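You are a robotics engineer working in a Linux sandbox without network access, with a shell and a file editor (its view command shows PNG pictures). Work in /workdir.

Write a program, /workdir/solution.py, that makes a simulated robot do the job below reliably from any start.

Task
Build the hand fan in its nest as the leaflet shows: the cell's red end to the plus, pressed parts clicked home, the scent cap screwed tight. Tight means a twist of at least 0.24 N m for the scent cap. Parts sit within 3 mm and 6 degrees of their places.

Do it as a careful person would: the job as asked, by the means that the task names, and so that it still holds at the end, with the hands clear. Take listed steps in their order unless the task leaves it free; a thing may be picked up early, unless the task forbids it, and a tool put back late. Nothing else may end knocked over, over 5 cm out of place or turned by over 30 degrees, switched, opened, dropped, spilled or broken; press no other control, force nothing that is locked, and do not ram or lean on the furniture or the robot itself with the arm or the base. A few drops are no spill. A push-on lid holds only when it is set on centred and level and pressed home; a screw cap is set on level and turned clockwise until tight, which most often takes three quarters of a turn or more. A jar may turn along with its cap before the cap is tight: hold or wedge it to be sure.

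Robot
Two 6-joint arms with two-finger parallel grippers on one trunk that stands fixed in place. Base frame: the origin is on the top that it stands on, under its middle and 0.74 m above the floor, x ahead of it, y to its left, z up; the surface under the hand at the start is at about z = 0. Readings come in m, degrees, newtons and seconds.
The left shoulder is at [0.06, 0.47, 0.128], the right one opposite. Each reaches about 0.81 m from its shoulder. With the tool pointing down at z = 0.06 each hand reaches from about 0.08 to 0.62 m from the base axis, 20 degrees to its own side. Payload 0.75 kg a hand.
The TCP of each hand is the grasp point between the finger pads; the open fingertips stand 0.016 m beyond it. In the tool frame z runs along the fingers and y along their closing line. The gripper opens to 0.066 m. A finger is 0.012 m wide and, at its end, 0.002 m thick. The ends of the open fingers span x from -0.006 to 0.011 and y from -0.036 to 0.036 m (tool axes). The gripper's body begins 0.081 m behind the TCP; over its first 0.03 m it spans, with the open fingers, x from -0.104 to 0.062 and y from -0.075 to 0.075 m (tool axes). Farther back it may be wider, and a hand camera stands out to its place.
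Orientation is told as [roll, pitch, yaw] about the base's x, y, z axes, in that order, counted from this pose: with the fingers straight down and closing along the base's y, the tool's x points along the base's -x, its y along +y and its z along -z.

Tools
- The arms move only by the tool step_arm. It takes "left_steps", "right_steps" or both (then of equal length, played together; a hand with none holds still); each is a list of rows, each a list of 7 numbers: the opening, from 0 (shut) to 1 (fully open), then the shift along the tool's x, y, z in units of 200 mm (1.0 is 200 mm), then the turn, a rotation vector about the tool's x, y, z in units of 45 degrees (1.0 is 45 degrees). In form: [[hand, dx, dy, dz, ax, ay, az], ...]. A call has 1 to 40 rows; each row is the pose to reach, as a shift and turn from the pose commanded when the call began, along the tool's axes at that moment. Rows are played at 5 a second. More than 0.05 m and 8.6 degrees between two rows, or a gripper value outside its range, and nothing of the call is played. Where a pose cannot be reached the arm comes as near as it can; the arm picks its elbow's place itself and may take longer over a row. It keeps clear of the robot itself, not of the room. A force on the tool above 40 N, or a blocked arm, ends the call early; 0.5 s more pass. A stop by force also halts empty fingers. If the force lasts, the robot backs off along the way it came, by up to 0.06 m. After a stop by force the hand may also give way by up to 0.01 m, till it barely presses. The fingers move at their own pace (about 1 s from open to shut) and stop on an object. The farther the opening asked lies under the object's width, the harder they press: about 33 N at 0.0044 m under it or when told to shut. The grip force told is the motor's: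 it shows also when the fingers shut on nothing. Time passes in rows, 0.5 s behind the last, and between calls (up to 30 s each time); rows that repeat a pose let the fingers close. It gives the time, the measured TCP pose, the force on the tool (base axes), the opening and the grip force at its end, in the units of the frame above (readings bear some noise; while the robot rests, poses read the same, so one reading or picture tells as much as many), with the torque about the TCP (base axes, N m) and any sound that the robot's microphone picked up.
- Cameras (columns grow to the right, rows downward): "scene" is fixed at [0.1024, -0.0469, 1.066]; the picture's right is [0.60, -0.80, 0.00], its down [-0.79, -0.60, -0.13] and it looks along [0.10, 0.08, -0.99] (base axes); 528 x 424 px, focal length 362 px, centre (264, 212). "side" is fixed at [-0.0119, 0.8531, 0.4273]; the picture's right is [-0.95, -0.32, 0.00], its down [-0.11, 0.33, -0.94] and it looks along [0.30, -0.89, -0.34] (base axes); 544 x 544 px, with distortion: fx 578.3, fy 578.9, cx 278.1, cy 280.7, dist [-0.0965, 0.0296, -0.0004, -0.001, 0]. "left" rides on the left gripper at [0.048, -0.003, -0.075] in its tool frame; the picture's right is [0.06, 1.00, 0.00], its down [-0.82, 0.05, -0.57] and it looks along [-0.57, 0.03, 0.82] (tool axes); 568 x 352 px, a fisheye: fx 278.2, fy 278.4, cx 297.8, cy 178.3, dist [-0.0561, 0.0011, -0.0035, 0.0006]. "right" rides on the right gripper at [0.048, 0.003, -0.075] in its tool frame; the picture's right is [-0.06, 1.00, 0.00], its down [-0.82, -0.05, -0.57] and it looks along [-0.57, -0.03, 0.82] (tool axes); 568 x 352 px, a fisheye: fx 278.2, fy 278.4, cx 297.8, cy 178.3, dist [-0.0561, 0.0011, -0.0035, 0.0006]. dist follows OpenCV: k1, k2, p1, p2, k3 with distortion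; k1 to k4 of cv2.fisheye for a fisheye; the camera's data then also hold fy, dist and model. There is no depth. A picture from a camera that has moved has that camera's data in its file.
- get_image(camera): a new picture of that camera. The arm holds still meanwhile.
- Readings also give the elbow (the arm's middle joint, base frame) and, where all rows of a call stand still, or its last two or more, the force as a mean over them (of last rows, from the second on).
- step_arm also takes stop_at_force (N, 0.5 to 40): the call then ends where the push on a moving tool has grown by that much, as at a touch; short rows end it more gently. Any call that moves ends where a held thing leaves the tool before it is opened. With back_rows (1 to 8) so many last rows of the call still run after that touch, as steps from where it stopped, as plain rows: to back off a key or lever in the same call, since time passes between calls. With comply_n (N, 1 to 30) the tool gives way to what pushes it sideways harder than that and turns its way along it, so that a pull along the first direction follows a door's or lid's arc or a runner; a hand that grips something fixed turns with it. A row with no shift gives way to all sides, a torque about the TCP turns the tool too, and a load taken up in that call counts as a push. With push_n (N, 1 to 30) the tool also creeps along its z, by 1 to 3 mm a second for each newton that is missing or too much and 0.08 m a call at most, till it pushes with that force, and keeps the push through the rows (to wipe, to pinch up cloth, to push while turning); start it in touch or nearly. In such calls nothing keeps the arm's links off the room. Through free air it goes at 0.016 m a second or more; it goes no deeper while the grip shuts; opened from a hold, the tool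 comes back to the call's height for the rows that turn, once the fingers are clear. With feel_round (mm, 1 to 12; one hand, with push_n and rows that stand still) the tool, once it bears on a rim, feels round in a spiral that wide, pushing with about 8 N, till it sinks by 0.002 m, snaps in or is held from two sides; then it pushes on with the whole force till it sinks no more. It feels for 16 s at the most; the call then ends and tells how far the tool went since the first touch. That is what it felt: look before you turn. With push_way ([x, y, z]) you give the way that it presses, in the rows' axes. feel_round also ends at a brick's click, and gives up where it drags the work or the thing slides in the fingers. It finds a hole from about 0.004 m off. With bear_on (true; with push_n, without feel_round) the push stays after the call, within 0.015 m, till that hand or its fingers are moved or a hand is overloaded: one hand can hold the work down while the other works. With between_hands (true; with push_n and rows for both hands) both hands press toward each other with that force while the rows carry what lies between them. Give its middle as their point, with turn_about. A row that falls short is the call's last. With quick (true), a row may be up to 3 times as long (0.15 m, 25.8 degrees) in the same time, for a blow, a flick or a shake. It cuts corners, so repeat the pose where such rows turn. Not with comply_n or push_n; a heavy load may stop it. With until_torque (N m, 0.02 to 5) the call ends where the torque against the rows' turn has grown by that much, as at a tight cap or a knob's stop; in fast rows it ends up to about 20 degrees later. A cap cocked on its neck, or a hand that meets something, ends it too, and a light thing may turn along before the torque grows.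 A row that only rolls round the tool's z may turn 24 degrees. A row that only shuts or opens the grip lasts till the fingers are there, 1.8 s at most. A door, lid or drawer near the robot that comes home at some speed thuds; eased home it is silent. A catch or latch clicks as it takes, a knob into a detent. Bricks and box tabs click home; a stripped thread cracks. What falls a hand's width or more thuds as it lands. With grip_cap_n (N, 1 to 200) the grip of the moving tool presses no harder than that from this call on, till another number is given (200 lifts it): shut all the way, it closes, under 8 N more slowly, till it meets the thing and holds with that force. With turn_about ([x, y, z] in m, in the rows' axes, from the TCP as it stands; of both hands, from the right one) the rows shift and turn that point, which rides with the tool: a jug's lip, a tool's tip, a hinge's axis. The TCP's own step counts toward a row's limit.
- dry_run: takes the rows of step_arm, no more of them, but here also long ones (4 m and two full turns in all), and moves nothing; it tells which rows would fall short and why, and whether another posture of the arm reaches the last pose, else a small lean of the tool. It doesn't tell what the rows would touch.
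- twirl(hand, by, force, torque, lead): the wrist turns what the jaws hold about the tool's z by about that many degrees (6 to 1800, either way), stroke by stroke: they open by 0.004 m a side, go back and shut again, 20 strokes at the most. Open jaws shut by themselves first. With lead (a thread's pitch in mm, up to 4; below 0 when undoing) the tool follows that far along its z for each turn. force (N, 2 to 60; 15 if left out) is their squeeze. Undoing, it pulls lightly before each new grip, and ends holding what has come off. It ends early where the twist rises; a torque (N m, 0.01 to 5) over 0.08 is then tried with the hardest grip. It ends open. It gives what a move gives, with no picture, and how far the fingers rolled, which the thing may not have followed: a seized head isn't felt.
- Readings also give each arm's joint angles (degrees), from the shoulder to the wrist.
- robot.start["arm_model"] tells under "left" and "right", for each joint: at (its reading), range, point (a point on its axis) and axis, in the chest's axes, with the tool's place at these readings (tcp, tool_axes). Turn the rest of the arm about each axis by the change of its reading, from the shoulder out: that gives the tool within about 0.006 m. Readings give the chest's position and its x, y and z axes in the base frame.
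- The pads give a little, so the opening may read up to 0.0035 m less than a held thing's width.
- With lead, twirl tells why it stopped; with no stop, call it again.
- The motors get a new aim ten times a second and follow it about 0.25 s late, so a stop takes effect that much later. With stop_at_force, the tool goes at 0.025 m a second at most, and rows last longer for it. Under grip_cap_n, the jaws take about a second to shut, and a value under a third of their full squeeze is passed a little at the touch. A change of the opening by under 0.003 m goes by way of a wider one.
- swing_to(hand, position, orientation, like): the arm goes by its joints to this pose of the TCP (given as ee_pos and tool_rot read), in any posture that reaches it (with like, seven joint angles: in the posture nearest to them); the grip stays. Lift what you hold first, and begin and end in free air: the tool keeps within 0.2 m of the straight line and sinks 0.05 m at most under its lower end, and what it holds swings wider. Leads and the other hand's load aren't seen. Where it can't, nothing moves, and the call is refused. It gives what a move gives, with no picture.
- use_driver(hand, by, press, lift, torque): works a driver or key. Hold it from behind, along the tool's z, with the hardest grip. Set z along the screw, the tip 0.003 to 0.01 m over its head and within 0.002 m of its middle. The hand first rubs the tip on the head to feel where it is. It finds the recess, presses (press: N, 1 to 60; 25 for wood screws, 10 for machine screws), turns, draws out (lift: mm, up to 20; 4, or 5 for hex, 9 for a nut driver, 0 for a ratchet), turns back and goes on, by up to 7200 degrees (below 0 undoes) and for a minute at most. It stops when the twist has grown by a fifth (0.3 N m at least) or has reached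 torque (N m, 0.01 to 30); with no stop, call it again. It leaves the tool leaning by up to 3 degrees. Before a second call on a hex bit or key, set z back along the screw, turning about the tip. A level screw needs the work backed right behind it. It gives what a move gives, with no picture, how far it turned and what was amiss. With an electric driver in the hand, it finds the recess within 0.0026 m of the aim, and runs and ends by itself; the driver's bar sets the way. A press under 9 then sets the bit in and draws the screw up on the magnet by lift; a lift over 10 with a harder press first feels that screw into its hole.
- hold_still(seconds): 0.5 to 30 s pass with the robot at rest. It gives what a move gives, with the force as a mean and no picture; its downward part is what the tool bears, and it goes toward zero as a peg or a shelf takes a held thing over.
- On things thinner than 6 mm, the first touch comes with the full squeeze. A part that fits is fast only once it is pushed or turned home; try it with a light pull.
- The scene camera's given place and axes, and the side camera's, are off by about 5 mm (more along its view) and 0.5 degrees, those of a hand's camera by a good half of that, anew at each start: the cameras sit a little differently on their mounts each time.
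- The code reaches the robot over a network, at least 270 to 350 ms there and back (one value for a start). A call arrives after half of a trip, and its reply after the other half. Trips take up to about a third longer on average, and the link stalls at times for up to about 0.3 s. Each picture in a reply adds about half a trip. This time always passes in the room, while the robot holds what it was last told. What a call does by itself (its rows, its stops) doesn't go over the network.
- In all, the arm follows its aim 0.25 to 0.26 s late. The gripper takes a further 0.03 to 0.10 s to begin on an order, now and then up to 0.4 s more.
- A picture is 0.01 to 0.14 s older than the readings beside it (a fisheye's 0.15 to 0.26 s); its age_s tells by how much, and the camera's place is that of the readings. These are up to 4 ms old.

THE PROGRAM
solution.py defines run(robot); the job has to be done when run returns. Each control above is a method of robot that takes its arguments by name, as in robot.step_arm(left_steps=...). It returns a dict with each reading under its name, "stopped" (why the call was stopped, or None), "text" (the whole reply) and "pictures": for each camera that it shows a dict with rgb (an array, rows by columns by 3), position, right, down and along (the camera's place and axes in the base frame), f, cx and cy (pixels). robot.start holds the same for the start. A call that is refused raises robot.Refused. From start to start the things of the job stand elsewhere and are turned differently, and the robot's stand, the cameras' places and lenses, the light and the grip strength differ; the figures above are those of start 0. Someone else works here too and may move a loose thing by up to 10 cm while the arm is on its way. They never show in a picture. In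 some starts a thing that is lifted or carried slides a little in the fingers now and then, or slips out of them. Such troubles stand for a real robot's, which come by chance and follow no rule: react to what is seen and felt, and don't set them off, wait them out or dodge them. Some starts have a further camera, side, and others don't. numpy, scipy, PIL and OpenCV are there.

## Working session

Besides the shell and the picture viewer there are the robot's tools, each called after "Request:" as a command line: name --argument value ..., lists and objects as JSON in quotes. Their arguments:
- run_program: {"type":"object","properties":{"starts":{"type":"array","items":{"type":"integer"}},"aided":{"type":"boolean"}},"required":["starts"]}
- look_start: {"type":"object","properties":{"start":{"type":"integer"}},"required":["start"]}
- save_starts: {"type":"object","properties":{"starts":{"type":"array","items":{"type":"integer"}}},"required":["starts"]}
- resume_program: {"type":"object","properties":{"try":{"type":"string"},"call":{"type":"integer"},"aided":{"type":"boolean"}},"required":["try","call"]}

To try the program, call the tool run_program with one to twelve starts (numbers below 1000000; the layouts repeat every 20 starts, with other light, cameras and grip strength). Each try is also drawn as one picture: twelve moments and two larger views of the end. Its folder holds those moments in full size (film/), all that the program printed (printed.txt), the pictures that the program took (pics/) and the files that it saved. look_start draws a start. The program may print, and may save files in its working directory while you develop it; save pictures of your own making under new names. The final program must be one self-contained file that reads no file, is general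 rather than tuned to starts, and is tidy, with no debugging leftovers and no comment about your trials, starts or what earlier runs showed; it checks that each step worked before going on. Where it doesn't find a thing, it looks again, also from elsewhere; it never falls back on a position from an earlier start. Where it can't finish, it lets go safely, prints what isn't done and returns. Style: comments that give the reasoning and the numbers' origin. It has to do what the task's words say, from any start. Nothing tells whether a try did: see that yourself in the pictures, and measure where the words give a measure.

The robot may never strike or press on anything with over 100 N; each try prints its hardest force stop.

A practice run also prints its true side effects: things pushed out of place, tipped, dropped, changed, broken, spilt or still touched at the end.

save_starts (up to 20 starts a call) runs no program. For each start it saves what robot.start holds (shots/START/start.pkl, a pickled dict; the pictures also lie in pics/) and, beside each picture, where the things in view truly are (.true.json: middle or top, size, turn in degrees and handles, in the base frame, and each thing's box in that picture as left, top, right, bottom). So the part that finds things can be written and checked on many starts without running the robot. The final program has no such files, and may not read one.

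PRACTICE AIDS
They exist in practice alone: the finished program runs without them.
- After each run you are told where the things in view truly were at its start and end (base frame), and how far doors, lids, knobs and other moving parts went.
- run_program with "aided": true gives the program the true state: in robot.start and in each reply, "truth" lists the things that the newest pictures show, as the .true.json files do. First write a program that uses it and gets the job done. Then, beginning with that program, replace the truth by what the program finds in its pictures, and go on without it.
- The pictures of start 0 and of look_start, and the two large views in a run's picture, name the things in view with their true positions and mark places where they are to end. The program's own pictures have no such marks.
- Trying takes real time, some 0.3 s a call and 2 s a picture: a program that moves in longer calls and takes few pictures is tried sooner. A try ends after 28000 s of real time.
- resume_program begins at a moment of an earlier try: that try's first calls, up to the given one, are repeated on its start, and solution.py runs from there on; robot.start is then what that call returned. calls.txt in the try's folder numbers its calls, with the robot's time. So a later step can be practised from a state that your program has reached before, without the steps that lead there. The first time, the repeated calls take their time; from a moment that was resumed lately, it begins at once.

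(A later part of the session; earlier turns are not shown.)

```bash
cd /workdir && cat src/70_handling.py
```

```text
# --------------------------------------------------------------------------------------
# Choosing a hand and a grasp.
# --------------------------------------------------------------------------------------

LEANS = np.radians([0, 10, -10, 20, -20, 30])  # leaning the fingers lengthens the reach


def grasp_costs(arm, part, place, lean, obstacles):
    """For each way to hold a part at `place`: the arm's strain and the hand's want of room."""
    fingers, body = hand_points(part.width + 8)
    costs = []
    for yaw in part.grip_yaws:
        tool = place @ part.grasp(yaw, lean)
        cost = strain(arm, tool)
        if cost < np.inf:
            room = min(clearance(apply(tool, fingers), obstacles),
                       clearance(apply(tool, body), obstacles) - 12)
            cost += np.inf if room < -1.5 else (max(0, 8 - room) / 5) ** 2
        costs.append(cost)
    return np.array(costs)


def best_move(site, part, source, target, arms):
    """The cheapest (cost, arm, grasp, target) to take a part from a pose (None: any) to another."""
    obstacles, best = site.obstacles(without=part), (np.inf, None, None, None)
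    for lean, arm in itertools.product(LEANS, arms):
        base = (lean / (15 * DEG)) ** 2
        if base >= best[0]:
            break
        picks = 0 * part.grip_yaws if source is None else grasp_costs(arm, part, source, lean, obstacles)
        if base + picks.min() >= best[0]:
            continue
        drops = grasp_costs(arm, part, target, lean, obstacles)
        i, j = (picks.argmin(), drops.argmin()) if part.round else [(picks + drops).argmin()] * 2
        if base + picks[i] + drops[j] < best[0]:
            turned = target @ level(yaw=part.grip_yaws[j] - part.grip_yaws[i])
            best = base + picks[i] + drops[j], arm, part.grasp(part.grip_yaws[i], lean), turned
    return best


def free_spots(site, part, near):
    """Bare places for a part in the middle of the bench, the nearest to all of `near` first."""
    obstacles = site.obstacles(without=part)
    spots = [level(x, y) for x in range(140, 400, 30) for y in range(-300, 301, 30)]
    spots.sort(key=lambda spot: max(np.linalg.norm(spot[:2, 3] - point[:2]) for point in near))
    for spot, yaw in itertools.product(spots, [0] if part.round else np.radians([0, 90, 180, 270])):
        if clearance(apply(spot @ level(yaw=yaw), part.points), obstacles) > 25:
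            yield spot @ level(yaw=yaw)


def plan(site, part):
    """The arm, grasp and target of the next move, and whether that move seats the part."""
    seat = site.work_place() @ shifted(part.seat, z=part.entry / 2)
    direct = best_move(site, part, part.place, seat, site.arms)
    ideal = best_move(site, part, None, seat, site.arms)
    log("  plan", direct[0], ideal[0])
    if ideal[1] is None:
        raise Interrupted("neither hand can reach its seat")
    if direct[0] < ideal[0] + 1.5:
        return (*direct[1:], True)
    # A part that is awkward to reach is first laid down where the better hand can take it.
    best = direct[0] - 1, *direct[1:], True
    shoulders = [arm.chain.shoulder for arm in (ideal[1], site.arms[int(part.place[1, 3] < 0)])]
    for spot in itertools.islice(free_spots(site, part, shoulders), 16):
        first = best_move(site, part, part.place, spot, site.arms)
        cost = first[0] / 4 + best_move(site, part, spot, seat, [ideal[1]])[0]
        if cost < best[0]:
            best = cost, *first[1:], False
        if best[0] < ideal[0] + 0.7:
            break
    if best[0] == np.inf:
        raise Interrupted("neither hand can reach it")
    return best[1:]


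# --------------------------------------------------------------------------------------
# Taking up and laying down.
# --------------------------------------------------------------------------------------

GRIP = 25  # N; firm enough to push a part home with, and gentle on the plastic


def measure(arm, part, reach):
    """Where a part lies, seen from where the hand is now; None if it is not about its place."""
    view = look(arm)
    yaws = part.yaws(8) if reach > 20 else (0.0,)
    fit = find(view, part.shape, part.place, spread(6, 1.5, 0.7, 6), reach, yaws)
    note(part.name, arm, view, part.shape, fit, part.place)
    if fit.support < 0.55:
        return None
    place = view.camera @ fit.place
    if part.mark is not None:  # the outline alone may have it the wrong way round
        place = place @ level(yaw=min(part.grip_yaws, key=lambda yaw: abs(
            wrapped(yaw_of(place) + yaw - yaw_of(part.place)))))
        place = view.camera @ view.refine(part.shape, *[inverse(view.camera) @ place] * 2,
                                          spread(2, 1, 0.5, 2)).place
    return place


def pick(site, arm, part, grasp):
    """Close in on a part, looking twice on the way, and take it up."""
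    arm.opening = min(part.width + 16, FULL_OPENING)
    travel(site, arm, shifted(part.place @ grasp, z=max(part.top - part.grip[2] + 18, 38)))
    for reach, height in ((24, part.top - part.grip[2] + 5), (5, 0)):
        before, part.place = part.place, measure(arm, part, reach)
        if part.place is None:
            raise Interrupted("it is no longer where it was")
        if part.round:  # keep the hand's turn, whichever way the part's own x axis points now
            grasp = level(yaw=yaw_of(before) - yaw_of(part.place)) @ grasp
        arm.slide(shifted(part.place @ grasp, z=height))
        arm.settle(shifted(part.place @ grasp, z=height), 1.0, 0.7)
    held = inverse(arm.tool()) @ part.place
    arm.jaws(0.0, grip_cap_n=GRIP)
    log("  miss", arm.miss(part.place @ grasp), "width", arm.width, arm.squeeze)
    if not -4 < arm.width - part.width < 2:
        raise Interrupted("the fingers did not close on it")
    part.place, arm.load = None, (part, shifted(held, y=-apply(held, part.grip)[1]))
    arm.slide(shifted(arm.tool(), z=15))
    check_load(arm, look(arm), spread(0.6, 0.4, 1, 2))


def check_load(arm, view, covariance):
    """Measure the held part in the tool frame. A slide in the fingers shows along the columns."""
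    part, held = arm.load
    prior = inverse(arm.mount) @ held
    fit = max((view.refine(part.shape, shifted(prior, y=y), prior, covariance, reaches=(3, 3, 2, 2))
               for y in (0, -1.5, 1.5, -3, 3)), key=lambda f: f.support)
    note(part.name + " held", arm, view, part.shape, fit, arm.tool() @ held)
    arm.load = part, arm.mount @ fit.place


def let_go(arm):
    """Take the pressure off, open just enough, and rise clear of the part."""
    part, _ = arm.load
    arm.slide(shifted(arm.tool(), z=-0.2), 0)
    arm.jaws(part.width + 7)
    arm.load = None
    arm.slide(shifted(arm.tool(), z=part.top - part.grip[2] + 10), 0)


def put_down(site, arm, spot):
    part, held = arm.load
    goal = spot @ inverse(held)
    travel(site, arm, shifted(goal, z=8))
    for height in (2, -2):
        arm.slide(shifted(goal, z=height), 0)
    let_go(arm)
    part.place = spot


# --------------------------------------------------------------------------------------
# Seating a part.
# --------------------------------------------------------------------------------------

# Where to try a part, in mm from the measured seat; the tightest fit takes about 0.8 mm of error.
PECKS = ((0, 0), (0, 0), (1, 0), (-1, 0), (0, 1), (0, -1))


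def lifted_clear(site, arm, goal):
    """The pose, raised until the hand and its load are 8 mm clear of everything."""
    part, held = arm.load
    points = np.vstack(hand_points(arm.width) + (apply(held, part.points),))
    obstacles = site.obstacles(without=part)
    for _ in range(10):
        if clearance(apply(goal, points), obstacles) < 8:
            goal = shifted(goal, z=5)
    return goal


def see_work(site, arm, view, screens=()):
    """The work's pose as this arm has it in its present posture."""
    fit = find(view, site.work(), site.work_place(), spread(2, 1.5, 0.5, 0.5), 5, screens=screens)
    note("work", arm, view, site.work(), fit, site.work_place())
    if fit.support < 0.35:
        raise Interrupted("the work is not as it should be")
    return view.camera @ fit.place


def aim(site, arm, target):
    """Measure the held part over the bare mat, then its seat; returns the tool's goal."""
    part, held = arm.load
    hover = shifted(target @ inverse(held), z=part.entry / 2 + 10)
    obstacles, out = site.obstacles(without=part), 65 + min(part.radius, 35)

    def bother(shift):
        under = apply(shifted(target, *shift), part.points) * (1, 1, 0)
        return (strain(arm, shifted(hover, *shift)) + np.linalg.norm(shift) / 60
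                - min(clearance(under, obstacles), 25) / 12)
    shifts = [(-back, side * (out + more)) for back in (0, 40, 80) for more in (0, 30)
              for side in (1, -1)]
    travel(site, arm, lifted_clear(site, arm, shifted(hover, *min(shifts, key=bother))))
    check_load(arm, look(arm), spread(0.7, 1.5, 1, 1))
    _, held = arm.load
    hover = shifted(target @ inverse(held), z=part.entry / 2 + 10)
    if part.radius > 30:  # it would hide its own seat
        aside = 60 * hover[:3, 1] * np.sign(hover[:3, 1] @ (arm.chain.shoulder - hover[:3, 3]))
        hover = lifted_clear(site, arm, shifted(hover, *aside))
    travel(site, arm, hover)
    target = see_work(site, arm, look(arm), [(part.shape, arm.tool() @ held)]) @ part.seat
    if part.round:
        target = target @ level(yaw=yaw_of(inverse(target) @ arm.tool() @ held))
    goal = target @ inverse(held)
    if part.radius > 30:
        travel(site, arm, shifted(goal, z=part.entry + 6))
    return goal


def height_over(arm, goal):
    return -arm.miss(goal, arm.load[1][:3, 3])[2]


def engage(arm, goal):
    """Lower the part onto its seat again and again, a little off each time, till it sinks in."""
    part, held = arm.load
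    for offset in PECKS:
        aimed_at = shifted(goal, *offset)
        arm.slide(shifted(aimed_at, z=part.entry + 2.5), 0)
        arm.settle(shifted(aimed_at, z=part.entry + 2.5), 0.45, 0.8, held[:3, 3], tries=8)
        log("  peck", offset, -arm.miss(goal, held[:3, 3]))
        force, height = 0, height_over(arm, goal)
        while force <= 6:
            arm.slide(shifted(aimed_at, z=height - 2), force)
            before, height = height, height_over(arm, goal)
            log("    F", force, -arm.miss(goal, held[:3, 3]), arm.force, arm.heard)
            if height < part.entry - 2.5:
                return True
            force += 2 * (before - height < 0.6)
    arm.slide(shifted(goal, z=part.entry + 10), 0)
    return False


def press(arm, goal, most):
    """Push on, harder whenever the part stops sinking, until it clicks or `most` N are reached."""
    force, height = 2, height_over(arm, goal)
    while force <= most and height > -4:
        clicked = "snap" in arm.heard
        arm.slide(shifted(arm.tool(), z=-1.2), force)
        before, height = height, height_over(arm, goal)
        log("    press", force, -arm.miss(goal, arm.load[1][:3, 3]), arm.force, arm.heard)
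        if clicked and before - height < 0.6:
            break
        force += 2 * (before - height < 0.6)


def inspect(site, arm, part, expected):
    """The part's pose and its offset from its seat, from a look at the work."""
    view = look(arm)
    work = see_work(site, arm, view, [(part.shape, expected)])
    seat = work @ part.seat
    fit = find(view, part.shape, seat, spread(1, 3, 2, 2), 3, part.yaws(8) if part.round else (0,),
               (-3, 0, 3, 6), [(site.work(), work)])
    note("seated", arm, view, part.shape, fit, seat)


def seat_part(site, arm, target):
    part, _ = arm.load
    arm.heard.clear()
    for _ in range(3):
        goal = aim(site, arm, target)
        if engage(arm, goal):
            break
    else:
        raise Interrupted("it does not go into its seat")
    press(arm, goal, 16 if part.clicks else 4)
    expected = goal @ arm.load[1]
    if part is site.parts[-1]:
        run_down(site, arm, goal)
    let_go(arm)
    arm.slide(shifted(goal, z=30))
    inspect(site, arm, part, expected)
    part.fitted = True
```

```bash
cd /workdir && cat src/75_cap.py src/80_job.py dev/h.py dev/mk.py
```

```text
# --------------------------------------------------------------------------------------
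# The scent cap.
# --------------------------------------------------------------------------------------

CAP_GRIP = 31  # N; the fingers then slip at about 0.5 N m, which spares the thread


def twist_on(arm, count=1):
    """N m about the vertical against a clockwise turn, from the wrist's last motor alone."""
    axis, readings = arm.tool()[:3, 2], [arm.torque]
    for _ in range(count - 1):
        arm.rest()
        readings.append(arm.torque)
    return np.mean(readings, 0) @ axis / axis[2]


def regrip(arm, cap, at, start, end):
    """Open, go back round the cap and grip it again; returns the wrist's own friction."""
    arm.jaws(cap.width + 11)
    path = [arm.q]
    for angle in np.linspace(start, end + 5, int(abs(end - start) / 7) + 2):
        path.append(arm.near(at(angle), path[-1]))
    arm.follow(path[1:], 0)
    arm.slide(at(end))
    friction = twist_on(arm, 3)
    arm.settle(at(end), 0.8, 0.8)
    arm.jaws(0.0, grip_cap_n=CAP_GRIP)
    if not -4 < arm.width - cap.width < 2:
        raise Interrupted("the fingers did not close on the cap")
    return friction


def run_down(site, arm, goal):
    """Turn the cap that has been set on, stroke by stroke, until it begins to bind."""
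    cap, held = arm.load
    body, obstacles = hand_points(arm.width)[1], site.obstacles()

    def at(angle):
        return shifted(goal @ held, z=1.5) @ level(yaw=angle * DEG) @ inverse(held)

    def is_free(angle):
        return strain(arm, at(angle)) < 6 and clearance(apply(at(angle), body), obstacles) > 15
    low, high = (15 * way * len(list(itertools.takewhile(is_free, way * np.arange(15, 61, 15))))
                 for way in (-1, 1))
    angle, friction, binding = 0, np.inf, 0
    for turned in range(0, 1440, 15):  # the thread is about two turns long
        if angle <= low:
            angle, friction = high, regrip(arm, cap, at, angle, high)
        angle -= 15
        arm.slide(at(angle), 1.5)
        binding = binding + 1 if twist_on(arm) - friction > 0.17 else 0
        log("    turn", turned, angle, "%.2f %.2f" % (twist_on(arm), friction), -arm.miss(at(angle)), arm.width)
        if binding == 2:
            return
    raise Interrupted("the cap does not take its thread")


def brace_pose(work, yaw, roll):
    """Shut fingers, leaning far over, with their tips on the near side of the grille's rim."""
    rotation = pointing(yaw, 55 * DEG) @ rotation_of([0, 0, roll])
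    rim = apply(work, (0, 0, 44)) - apply(level(yaw=yaw), (31, 0, 0))
    return pose(rotation, rim - rotation @ FINGERTIP)


def face_to_face(site, cap):
    """(turner, its grasp, helper, its yaw and roll) for two hands that lean in from opposite sides.

    At leans of 25 and 55 degrees the hands stay 29 mm apart through a stroke of 40 degrees.
    """
    work, body = site.work_place(), hand_points(0)[1]
    obstacles, choices = site.obstacles(), []
    for turner, helper in (site.arms, site.arms[::-1]):
        for yaw, roll in itertools.product(np.radians(range(0, 360, 10)), (90 * DEG, -90 * DEG)):
            brace = brace_pose(work, yaw + np.pi, roll)
            cost = strain(helper, brace)
            if cost == np.inf:
                continue
            grasp = cap.grasp(yaw - yaw_of(work), 25 * DEG)
            ends = [work @ cap.seat @ level(yaw=turn * DEG) @ grasp for turn in (-20, 20)]
            room = min(clearance(apply(tool, body), obstacles) for tool in ends + [brace])
            cost += max(strain(turner, end) for end in ends) + (max(0, 30 - room) / 10) ** 2
            cost += (25 * DEG / helper.posture(brace)[4]) ** 2  # a straight wrist is singular
            if room > 10:
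                choices.append((cost, turner, grasp, helper, yaw + np.pi, roll))
    if not choices or min(choice[0] for choice in choices) == np.inf:
        raise Interrupted("the two hands cannot both get at the cap")
    return min(choices, key=lambda choice: choice[0])[1:]


def tighten(site):
    """The grille turns in the shell at about the twist asked for, so the other hand holds it."""
    cap = site.parts[-1]
    turner, grasp, helper, yaw, roll = face_to_face(site, cap)
    log("## tighten", turner.side, np.degrees([yaw, roll]))
    park(site, helper)
    turner.opening, helper.opening = cap.width + 11, 0.0
    travel(site, turner, shifted(site.work_place() @ cap.seat @ grasp, z=22))
    place = see_work(site, turner, look(turner)) @ cap.seat

    def at(angle):
        return place @ level(yaw=angle * DEG) @ grasp
    turner.slide(at(0))
    away = brace_pose(site.work_place(), yaw, roll) @ level(z=-60)
    travel(site, helper, shifted(away, z=10))
    brace = brace_pose(see_work(site, helper, look(helper)), yaw, roll)
    helper.slide(shifted(brace, z=6))
    helper.settle(shifted(brace, z=6), 1, 1)
    force = 0
    while force <= 8 and helper.miss(brace)[2] < 6:
        before = helper.miss(brace)[2]
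        helper.slide(shifted(helper.tool(), z=-1.5), force)
        force += 2 * (helper.miss(brace)[2] - before < 0.6)
    log("  helper", -helper.miss(brace), helper.force)
    angle, twists = 0, []
    for stroke in range(5):
        friction, twists = regrip(turner, cap, at, angle, 20), []
        for angle in range(15, -21, -5):
            turner.slide(at(angle), 1)
            twists.append(twist_on(turner) - friction)
        log("  stroke", np.array(twists), -turner.miss(at(angle)), turner.heard, truth(turner))
        if stroke and np.mean(twists[-4:]) > 0.33:  # 0.24 N m and the readings' scatter
            break
    turner.slide(at(angle + 2), 0)
    turner.jaws(cap.width + 11)
    helper.slide(shifted(brace, z=10), 0)
    helper.slide(shifted(away, z=10))
    park(site, helper)
    turner.slide(shifted(turner.tool(), z=25), 0)
    log("  end", truth(turner))
    park(site, turner)


# --------------------------------------------------------------------------------------
# The job.
# --------------------------------------------------------------------------------------

def recover(site):
    """After a mishap: both hands empty, in free air, and in step with the robot again."""
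    for arm in site.arms:
        if arm.load is not None and not -4 < arm.width - arm.load[0].width < 2:
            arm.load = None
        if arm.load is None and arm.opening == 0:
            arm.jaws(arm.width + 7)
        if apply(arm.tool(), FINGERTIP)[2] < 90:
            arm.slide(shifted(arm.tool(), z=30), 0)
        if not arm.in_step:
            arm.swing(arm.near(shifted(arm.tool(), z=10)))
        if arm.load is not None:
            part, held = arm.load
            for spot in free_spots(site, part, [arm.chain.shoulder, arm.tool()[:3, 3]]):
                spot = spot @ level(yaw=yaw_of(arm.tool() @ held) * part.round)
                if strain(arm, spot @ inverse(held)) < 3:
                    put_down(site, arm, spot)
                    break


def fit_part(site, part):
    for _ in range(8):
        try:
            if part.place is None:
                take_stock(site, survey(site))
                continue
            arm, grasp, target, final = plan(site, part)
            log("##", part.name, arm.side, final, "lean", round(tilt_of(grasp @ pose(DOWN)) / DEG), target[:3, 3])
            park(site, site.arms[arm is site.arms[0]])
            pick(site, arm, part, grasp)
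            if not final:
                put_down(site, arm, target)
                continue
            seat_part(site, arm, target)
            checkpoint(site, part)
            return
        except Interrupted as why:
            print(f"{part.name}: {why}")
            log("!!", part.name, why, truth(site.arms[0]), truth(site.arms[1]))
            recover(site)
    raise Interrupted(f"the {part.name} could not be fitted")


def run(robot):
    site = Site(robot)
    set_up(site)
    for part in site.parts:
        fit_part(site, part)
    tighten(site)


import pickle, os, time, traceback
VIEWS = []; TRUTH = {}; SITE = []
LOG = open('notes.txt', 'w', buffering=1)
def log(*a): print(*a, file=LOG)
class Counting:
    def __init__(s, robot, n=0):
        s._r, s.n, s.start, s.Refused, s.last = robot, n, robot.start, robot.Refused, []
    def __getattr__(s, k):
        f = getattr(s._r, k)
        def g(**kw):
            s.n += 1
            r = f(**kw)
            if k == 'get_image' and 'truth' in r:
                s.last = r['truth']['things'] if isinstance(r['truth'], dict) else r['truth']
                for t in s.last: TRUTH[t["name"]] = t
            extra = [l for l in r.get("text", "").splitlines() if ": " in l and l.split(":")[0].replace("left_","").replace("right_","") not in KNOWN]
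            if (extra or r.get("stopped")) and k != "get_image": log("   [%d]" % s.n, k, r.get("stopped"), extra)
            return r
        return g
KNOWN = {"left joints allow a turn about the tool's z of","right joints allow a turn about the tool's z of","time","ee_pos","tool_rot","force","torque","width","grasp_force","joint angles","elbow","chest position","chest axes","mean force"}
def brief(t): return "%s %s y%d t%d" % (t["name"][-6:], np.round(np.array(t["centre"]) * 1000).astype(int), t["yaw"], t["tilt"])
def truth(arm):
    if not TRUTH: return ""
    arm.robot.get_image(camera=arm.side)
    todo = [p.name for p in SITE[0].parts if not p.fitted][:1] or ["scent cap", "back grille"]
    return [brief(t) for t in arm.robot.last if t["name"] in todo]
def note(name, arm, view, shape, fit, expected):
    VIEWS.append(dict(name=name, side=arm.side, rgb=view.rgb, lens=view.lens.__dict__, usable=np.packbits(view.usable), camera=view.camera, place=fit and fit.place, q=arm.q.copy(), mount=arm.mount, width=arm.width, expected=expected, call=arm.robot.n, truth=arm.robot.last, tool=arm.tool(), load=arm.load and (arm.load[0].name, arm.load[1]), fitted=[p.fitted for p in SITE[0].parts]))
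    if fit is None: return
    d = to_twist(inverse(expected) @ view.camera @ fit.place) * [1,1,1,57.3,57.3,57.3]
    todo = [p.name for p in SITE[0].parts if not p.fitted][:1]
    log("  v%d %s %s sup %.2f n %d" % (len(VIEWS)-1, arm.side[0], name, fit.support, fit.count), d, *[brief(t) for t in arm.robot.last if t["name"] in todo and name not in ("nest", "work")])
def checkpoint(site, part, **more):
    tag = part if isinstance(part, str) else "done%d" % site.parts.index(part)
    st = dict(arms=[{k: v for k, v in a.__dict__.items() if k not in ("robot", "reply", "chain", "load")} for a in site.arms], loads=[a.load and (site.parts.index(a.load[0]), a.load[1]) for a in site.arms],
              parts=[(p.place, p.fitted, p.seat) for p in site.parts], nest=site.nest, start={k: v for k, v in site.arms[0].robot.start.items() if k != "pictures"},
              fixtures=[(type(s).__name__, s.__dict__, p) for s, p in site.fixtures], n=site.arms[0].robot.n, more=more, surveys=site.surveys,
              sightings=[(a.side, q, f.__dict__) for a, q, f in site.sightings])
    pickle.dump(st, open("state_%s.pkl" % tag, "wb")); log("== checkpoint", tag, "call", st["n"])
def load(robot, path):
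    st = pickle.load(open(path, "rb")); r = Counting(robot, st["n"]); r.start = st["start"]
    site = Site(r)
    for a, d, l in zip(site.arms, st["arms"], st["loads"]): a.__dict__.update(d); a.load = l and (site.parts[l[0]], l[1])
    for p, (place, fitted, seat) in zip(site.parts, st["parts"]): p.place, p.fitted = place, fitted
    site.nest, site.surveys, site.fixtures = st["nest"], st["surveys"], []
    for kind, d, p in st["fixtures"]:
        s = object.__new__(globals()[kind]); s.__dict__.update(d); site.fixtures.append((s, p))
    site.sightings = [(site.arms[side == "right"], q, Fit(**f)) for side, q, f in st["sightings"]]
    return site, st["more"]
_init = Site.__init__
def _site_init(self, robot): _init(self, robot); SITE[:] = [self]
Site.__init__ = _site_init
job = run
def run(robot):
    np.set_printoptions(suppress=True, linewidth=190, precision=2, legacy="1.25"); t0 = time.process_time()
    try: main(robot)
    except Exception: log(traceback.format_exc()); print("CRASH", traceback.format_exc()[-300:])
    finally: pickle.dump(VIEWS, open("views.pkl", "wb")); log("cpu", time.process_time() - t0)
import sys,glob
s=''.join(open(f).read() for f in sorted(glob.glob('/workdir/src/[1-8]*.py')))
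s+=open('/workdir/dev/h.py').read()
s+=open(sys.argv[1]).read() if sys.argv[1:] else 'def main(robot): job(Counting(robot))\n'
open('/workdir/solution.py','w').write(s);compile(s,'s','exec')
```

```bash
cd /workdir && cat src/65_survey.py src/30_vision.py
```

```text
# --------------------------------------------------------------------------------------
# The survey: a map of the bench from the hand cameras, and what lies where on it.
# --------------------------------------------------------------------------------------

class Map:
    """The bench from above, 2.5 mm to a cell, each cell mostly from the camera nearest to it."""

    CORNER, SIZE, CELL = np.array([-20.0, -700.0]), (320, 540), 2.5

    def __init__(self, views):
        self.views = views
        self.points = np.dstack([*(np.indices(self.SIZE) * self.CELL + self.CORNER[:, None, None]),
                                 np.full(self.SIZE, 10.0)]).astype(np.float32)
        total, weights = 0, 1e-12
        for view in views:
            points = np.float32(apply(inverse(view.camera), self.points))
            inward = np.minimum(cv2.distanceTransform(view.usable, cv2.DIST_L2, 3), 12)
            weight = (sample(inward, view.lens.project(points)) * (points[..., 2] > 0)
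                      * (300 / np.linalg.norm(points, axis=2)) ** 12)
            total, weights = total + view.tints(points) * weight[..., None], weights + weight
        self.tints = np.float32(total / weights[..., None])
        # The mat's own sheen takes it up to 0.7 of the straight way to grey.
        red, blue = self.tints[..., 0] / GREY[0], self.tints[..., 1] / GREY[1]
        self.unknown = (red > 0.7) | (np.abs(blue - red) > 0.45)

    def explain(self, shape, place):
        """Strike a thing that has been found off the map."""
        gap = shape.distance(apply(inverse(place), self.points[self.unknown]) * (1, 1, 0.8))
        self.unknown[self.unknown] = gap > 3

    def matches(self, shape, like, yaws, count):
        """The (merit, pose) pairs at which a shape covers most likeness with bare mat around it."""
        half = int(np.linalg.norm(np.abs(shape.bounds()).max(0)[:2]) / self.CELL) + 6
        x, y = (np.indices((2 * half + 1,) * 2).reshape(2, -1) - half) * self.CELL
        gap = np.min([shape.distance(np.c_[x, y, 0 * x + z]) for z in (1, 5, 10, 16)], 0)
        gap = np.float32(gap.reshape(2 * half + 1, -1))
        merits = []
        for yaw in yaws:
            turned = cv2.warpAffine(gap, cv2.getRotationMatrix2D((half, half), yaw / DEG, 1),
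                                    gap.shape, borderValue=99)
            inside, around = (cv2.filter2D(np.float32(layer), -1, np.float32(zone / zone.sum()))
                              for layer, zone in ((like, turned <= 0),
                                                  (self.unknown, (turned > 4) & (turned < 11))))
            merits.append(inside - around)
        merit, best = np.max(merits, 0), np.argmax(merits, 0)
        peaks = np.argwhere((merit >= cv2.dilate(merit, np.ones((11, 11)))) & (merit > 0.1))
        peaks = sorted(map(tuple, peaks), key=lambda cell: -merit[cell])[:count]
        return [(merit[cell], level(*self.points[cell][:2], 0, yaws[best[cell]])) for cell in peaks]

    def likeness(self, tint):
        like = np.zeros(self.SIZE)
        like[self.unknown] = likeness(self.tints[self.unknown], tint)
        return like

    def views_of(self, shape, place):
        """The two views that show most of a shape from nearest by."""
        def worth(view):
            points = apply(inverse(view.camera) @ place, shape.edges[:, :3])
            return view.shows(points).mean() ** 2 / np.linalg.norm(points.mean(0))
        return sorted(self.views, key=worth, reverse=True)[:2]


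def likeness(tints, tint):
    """From 0 to 1, how well tints match a part's; a sheen may wash out half of its colour."""
    washed = np.r_[np.add(tint[:2], GREY) / 2, tint[2]]
    return np.max([np.exp(-0.5 * (((tints - shade) / (0.14, 0.14, 0.4)) ** 2).sum(-1))
                   for shade in np.linspace(tint, washed, 3)], 0)


class Clutter:
    """Whatever else is on the mat, taken to be 30 mm tall. It serves as a Shape for clearance."""

    def __init__(self, bench):
        # What sticks out by under 10 mm is the parallax of something known.
        taken = cv2.morphologyEx(np.uint8(bench.unknown), cv2.MORPH_OPEN, np.ones((5, 5)))
        self.gap = np.minimum(cv2.distanceTransform(1 - taken, cv2.DIST_L2, 5) * Map.CELL, 99)

    def bounds(self):
        return np.r_[Map.CORNER, 0], np.r_[Map.CORNER + np.multiply(Map.SIZE, Map.CELL), 30]

    def distance(self, points):
        cells = (points[:, 1::-1] - Map.CORNER[::-1]) / Map.CELL
        return np.hypot(sample(self.gap, cells), np.maximum(points[:, 2] - 30, 0))


def turned_right(part, sightings):
    """Of the turns that give a part the same outline, the one that its mark bears out.

    `sightings` are (view, the part's pose in that view's frame).
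    """
    if part.mark is None:
        return np.eye(4)
    spot, weights = part.mark
    patch = spot + 1.5 * np.array([(0, 0, 0), (1, 0, 0), (-1, 0, 0), (0, 1, 0), (0, -1, 0)])

    def evidence(yaw):
        values = []
        for view, place in sightings:
            place = place @ level(yaw=yaw)
            seen = view.shows(apply(place, patch)) & ~part.shape.hides(patch, inverse(place)[:3, 3])
            values += list(view.tints(apply(place, patch))[seen] @ weights)
        return np.mean(values or [0])
    return level(yaw=max(part.grip_yaws, key=evidence))


def identify(bench, part):
    """Where a part lies: the match on the map that its edges in the pictures bear out best."""
    # Much else on the bench is grey, so a grey part has to fit better than a coloured one.
    best = 0.75 + 0.5 * likeness(np.r_[GREY, part.tint[2]], part.tint), None
    for merit, place in bench.matches(part.shape, bench.likeness(part.tint), part.yaws(10), 5):
        if merit + 1 < best[0]:
            break
        views = bench.views_of(part.shape, place)
        place = place @ turned_right(part, [(view, inverse(view.camera) @ place) for view in views])
        yaws = np.radians([-12, -6, -3, 0, 3, 6, 12] if part.looks else [0])
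        fits = [find(view, part.shape, place, spread(5, 3, 1, 5), 9 + part.radius / 12, yaws)
                for view in views]
        view, fit = max(zip(views, fits), key=lambda pair: pair[1].support)
        log("     ", part.name, "merit %.2f" % merit, place[:2, 3], np.array([f.support for f in fits]))
        if merit + fit.support > best[0] and fit.support > 0.4:
            seen = view.camera @ fit.place
            turn = turned_right(part, [(view, fit.place) for view, fit in zip(views, fits)])
            best = merit + fit.support, level(*seen[:2, 3], 0, yaw_of(seen)) @ turn
    return best[1]


def locate_nest(bench):
    """The nest's pose, from pictures whose cameras may yet be some degrees off; or None."""
    shape, yaws = nest_shape(), np.radians([-12, -8, -4, 0, 4, 8, 12])
    for _, place in bench.matches(shape, bench.likeness(GREY + (0.65,)), yaws * 2, 6):
        for view in bench.views_of(shape, place):
            fit = find(view, shape, place, spread(10, 10, 3, 3), 40, yaws, (-16, 0, 16))
            log("      nest", place[:2, 3], fit.support, fit.count)
            if fit.support > 0.6 and fit.count > 150:
                seen = view.camera @ fit.place
                return level(*seen[:2, 3], 0, yaw_of(seen))
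    return None


def tall_things(bench, nest):
    """The leaflet, as the widest straight foot behind the nest, and the wall behind the bench."""
    ahead = bench.points[..., 0] - nest[0, 3]
    wall = bench.unknown[:, np.abs(bench.points[0, :, 1]) < 450].mean(1) > 0.9
    wall = bench.points[wall & (ahead[:, 0] > 150), 0, 0].min(initial=1000)
    foot = bench.matches(Shape().box(0, 16, -212, 212, 0, 20),
                         bench.unknown & (ahead > 0) & (bench.points[..., 0] < wall - 40)
                         & (np.abs(bench.points[..., 1] - nest[1, 3]) < 400),
                         np.radians(np.arange(-12, 12.1, 1.5)), 1)
    return [(leaflet_shape(), place) for _, place in foot] + [
        (Shape().box(wall, wall + 200, -900, 900, 0, 900), np.eye(4))]


# The tool's x, y and lean for a hand's pictures: from 215 mm up they cover its half of the bench.
SURVEY = ((220, 330, -24), (180, 130, -15), (300, 110, -10), (350, 120, 8),
          (390, 380, 20), (370, 390, 2), (320, 370, -12))


def survey(site):
    """Pictures of the whole bench as (arm, joint angles, view), each time from other places."""
    shift = ((0, 0, 0), (-30, 45, 0), (0, -35, -25))[site.surveys % 3]
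    site.surveys += 1
    shots = []
    for arm in site.arms:
        park(site, arm)
    for arm in site.arms:
        arm.opening = FULL_OPENING
        for x, y, lean in SURVEY:
            place = np.add((x, y, 215), shift) * (1, arm.sign, 1)
            travel(site, arm, pose(pointing(0, lean * DEG), place))
            shots.append((arm, arm.q.copy(), look(arm)))
            note("survey", arm, shots[-1][2], None, None, None)
        park(site, arm)
    return shots


def take_stock(site, shots):
    """Note where the loose parts and everything else lie."""
    for arm, q, view in shots:
        view.camera = arm.tool(q) @ arm.mount  # with the joints' zero errors as now known
    bench = Map([view for _, _, view in shots])
    bench.explain(site.work(), site.work_place())
    tall = tall_things(bench, site.nest)
    for part in site.parts:
        if not part.fitted:
            part.place = identify(bench, part)
            log("   found", part.name, None if part.place is None else (part.place[:2, 3], round(yaw_of(part.place) / DEG)))
            if part.place is not None:
                bench.explain(part.shape, part.place)
    site.fixtures = [(STAND, np.eye(4)), (Clutter(bench), np.eye(4))] + tall


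def set_up(site):
    """Find the nest, calibrate both arms on it, and find the parts."""
    for arm in site.arms:
        arm.swing(arm.posture(parking_place(arm)))
        calibrate_camera(arm)
    while site.nest is None:
        if site.surveys == 3:
            raise Interrupted("the nest is not to be seen")
        shots = survey(site)
        bench = Map([view for _, _, view in shots])
        site.nest = locate_nest(bench)
    site.fixtures += tall_things(bench, site.nest)
    for arm in site.arms:
        sight_nest(site, arm)
        park(site, arm)
    take_stock(site, shots)

# --------------------------------------------------------------------------------------
# Pictures, and fitting a shape's edges to them.
# --------------------------------------------------------------------------------------

class Lens:
    """OpenCV's fisheye or radial model, as the picture's data name it."""

    def __init__(self, picture):
        self.focal = np.array([picture["f"], picture.get("fy", picture["f"])], float)
        self.centre = np.array([picture["cx"], picture["cy"]], float)
        self.fisheye = picture.get("model") == "fisheye"
        self.k = np.array(picture.get("dist", np.zeros(5)), float)

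    def project(self, points):
        x, y, z, k = points[..., 0], points[..., 1], points[..., 2], self.k
        if self.fisheye:
            r = np.hypot(x, y) + 1e-9
            angle = np.minimum(np.arctan2(r, z), 1.5)
            a2 = angle * angle
            gain = angle * (1 + a2 * (k[0] + a2 * (k[1] + a2 * (k[2] + a2 * k[3])))) / r
        else:
            z = np.maximum(z, 1.0)
            r2 = np.minimum((x * x + y * y) / (z * z), 1.5)
            gain = (1 + r2 * (k[0] + r2 * (k[1] + r2 * k[4]))) / z
        return np.stack([x * gain, y * gain], -1) * self.focal + self.centre


def sample(image, pixels, mode=cv2.INTER_LINEAR):
    """The image's values at an array of (column, row) places; 0 outside it."""
    flat = np.asarray(pixels, np.float32).reshape(-1, 2)
    padded = np.zeros((-(-max(len(flat), 1) // 1024) * 1024, 2), np.float32)
    padded[:len(flat)] = flat
    values = cv2.remap(image, padded.reshape(-1, 1024, 2), None, mode)
    return values.reshape((-1,) + image.shape[2:])[:len(flat)].reshape(
        pixels.shape[:-1] + image.shape[2:])


class Fit:
    """A pose found in a picture, its covariance, and how well the edges bear it out."""

    def __init__(self, place, covariance, support, count):
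        self.place, self.covariance, self.support, self.count = place, covariance, support, count


class View:
    """One picture. Poses handed to its methods are those of a shape in the camera's frame."""

    def __init__(self, picture, camera):
        self.lens = Lens(picture)
        self.camera = camera  # the camera's pose in the base frame
        self.rgb = np.asarray(picture["rgb"])[..., :3]
        self.image = cv2.GaussianBlur(self.rgb.astype(np.float32), (0, 0), 0.6)
        self.usable = np.zeros(self.rgb.shape[:2], np.uint8)
        self.usable[3:-3, 3:-3] = 1

    def shows(self, points):
        pixels = self.lens.project(points)
        return (sample(self.usable, pixels, cv2.INTER_NEAREST) > 0) & (points[..., 2] > 10)

    def tints(self, points):
        """Log red over green, blue over green, and green at some points, less the mat's own.

        The green mat fills most of any picture of the bench, and so cancels cast and brightness.
        """
        logs = np.log(self.image + 12)
        tints = np.dstack([logs[..., 0] - logs[..., 1], logs[..., 2] - logs[..., 1], logs[..., 1]])
        mat = (tints[..., 0] < -0.3) & (tints[..., 1] < 0) & (self.usable > 0)
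        mat = np.median(tints[mat], 0) if mat.sum() > 500 else (-0.66, -0.26, 4.7)
        return sample(tints, self.lens.project(points)) - mat

    def visible_edges(self, shape, place, screens=()):
        """The shape's edges that neither it nor the (shape, pose) pairs in `screens` hide."""
        eye = inverse(place)[:3, 3]
        edges = shape.edges_from(eye)
        edges = edges[self.shows(apply(place, edges[:, :3]))]
        edges = edges[~shape.hides(edges[:, :3], eye)]
        for other, other_place in screens:
            back = inverse(other_place)
            edges = edges[~other.hides(apply(back @ place, edges[:, :3]), back[:3, 3])]
        return edges

    def trace(self, edges, place):
        """Pixels of the edges, and unit normals that point to each edge's left face."""
        points = apply(place, edges[:, :3])
        pixels = self.lens.project(points)
        along = unit(self.lens.project(points + 0.1 * edges[:, 3:6] @ place[:3, :3].T) - pixels)
        return pixels, np.c_[along[:, 1], -along[:, 0]]

    def steps(self, pixels, normals, signs, reach):
        """Offset and height of the best colour step within `reach` px along each normal."""
        offsets = np.arange(-reach - 1, reach + 1.01, 0.5)
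        line = pixels[:, None] + normals[:, None] * offsets[:, None]
        along = normals[:, None, ::-1] * (1.2, -1.2)
        profile = sum(sample(self.image, line + k * along) for k in (-1, 0, 1)) / 3
        slope = profile[:, 2:] - profile[:, :-2]
        height = np.linalg.norm(slope, axis=2) / np.sqrt(3)
        offsets, middle = offsets[2:-2], height[:, 1:-1]
        merit = np.sqrt(middle) * np.exp(-0.5 * (offsets / (0.7 * reach)) ** 2)
        merit *= (middle >= height[:, 2:]) & (middle > height[:, :-2])
        merit *= slope[:, 1:-1].sum(2) * signs[:, None] >= 0
        best, rows = merit.argmax(1), np.arange(len(pixels))
        a, b, c = (height[rows, best + k] for k in range(3))
        peak = np.clip(0.25 * (a - c) / np.minimum(a - 2 * b + c, -1e-6), -0.25, 0.25)
        return offsets[best] + peak, np.where(merit.max(1) > 0, b, 0)

    def refine(self, shape, place, prior, covariance, screens=(), reaches=(5, 4, 3, 2, 2)):
        """Gauss-Newton fit of the edges from `place` on, held by a Gaussian prior."""
        stiffness = np.linalg.inv(covariance)
        edges = self.visible_edges(shape, place, screens)
        if len(edges) < 8:
            return Fit(prior, covariance, 0.0, len(edges))
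        for reach in reaches:
            pixels, normals = self.trace(edges, place)
            offsets, heights = self.steps(pixels, normals, edges[:, 6], reach)
            found = pixels + normals * offsets[:, None]
            # Steps under 2.5 grey levels are grain; from 12 on a step counts in full.
            trust = np.clip((heights - 2.5) / 9.5, 0, 1)
            scale = max(0.4, reach / 5)
            for _ in range(3):
                points = apply(place, edges[:, :3])
                pixels = self.lens.project(points)
                error = ((found - pixels) * normals).sum(1)
                slide = np.stack([((self.lens.project(points + 0.01 * axis) - pixels)
                                   * normals).sum(1) / 0.01 for axis in place[:3, :3].T], 1)
                jacobian = np.c_[slide, np.cross(edges[:, :3], slide)]
                # Neighbouring samples share their errors, hence twice the scale as deviation.
                weight = trust / (1 + (error / scale) ** 2) / (2 * scale) ** 2
                normal = jacobian.T @ (jacobian * weight[:, None]) + stiffness
                pull = jacobian.T @ (weight * error) - stiffness @ to_twist(inverse(prior) @ place)
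                place = place @ from_twist(np.linalg.solve(normal, pull))
        support = np.mean((np.abs(error) < 0.9) & (heights > 4))
        return Fit(place, np.linalg.inv(normal), support, len(edges))

    def search(self, shape, place, reach, yaws=(0.0,), screens=(), keep=3):
        """The level shifts (within `reach` mm) and turns of `place` that meet the most edges."""
        blurred = cv2.GaussianBlur(self.image, (0, 0), 1.1)
        gradient = np.dstack([cv2.Sobel(blurred, cv2.CV_32F, 1, 0) / 8,
                              cv2.Sobel(blurred, cv2.CV_32F, 0, 1) / 8])
        pitch = 2.0 * np.linalg.norm(place[:3, 3]) / self.lens.focal[0]  # 2 px on the shape
        line = np.arange(-(reach // pitch), reach // pitch + 1) * pitch
        shifts = np.array([(x, y, 0) for x in line for y in line])
        results = []
        for yaw in yaws:
            turned = place @ level(yaw=yaw)
            edges = self.visible_edges(shape, turned, screens)
            if len(edges) < 8:
                continue
            edges = edges[::len(edges) // 120 + 1]
            _, normals = self.trace(edges, turned)
            pixels = self.lens.project(apply(turned, edges[:, :3])
                                       + (shifts @ place[:3, :3].T)[:, None])
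            slope = (sample(gradient[..., :3].copy(), pixels) * normals[:, :1]
                     + sample(gradient[..., 3:].copy(), pixels) * normals[:, 1:])
            height = np.linalg.norm(slope, axis=2) * (slope.sum(2) * edges[:, 6] >= 0)
            merit = (height / (height + 10)).mean(1).reshape(len(line), -1).astype(np.float32)
            peaks = np.flatnonzero(merit >= cv2.dilate(merit, np.ones((3, 3))))
            for index in peaks[np.argsort(-merit.flat[peaks])[:keep]]:
                results.append((merit.flat[index], place @ level(*shifts[index], yaw)))
        return [found for _, found in sorted(results, key=lambda r: -r[0])[:keep]]
```

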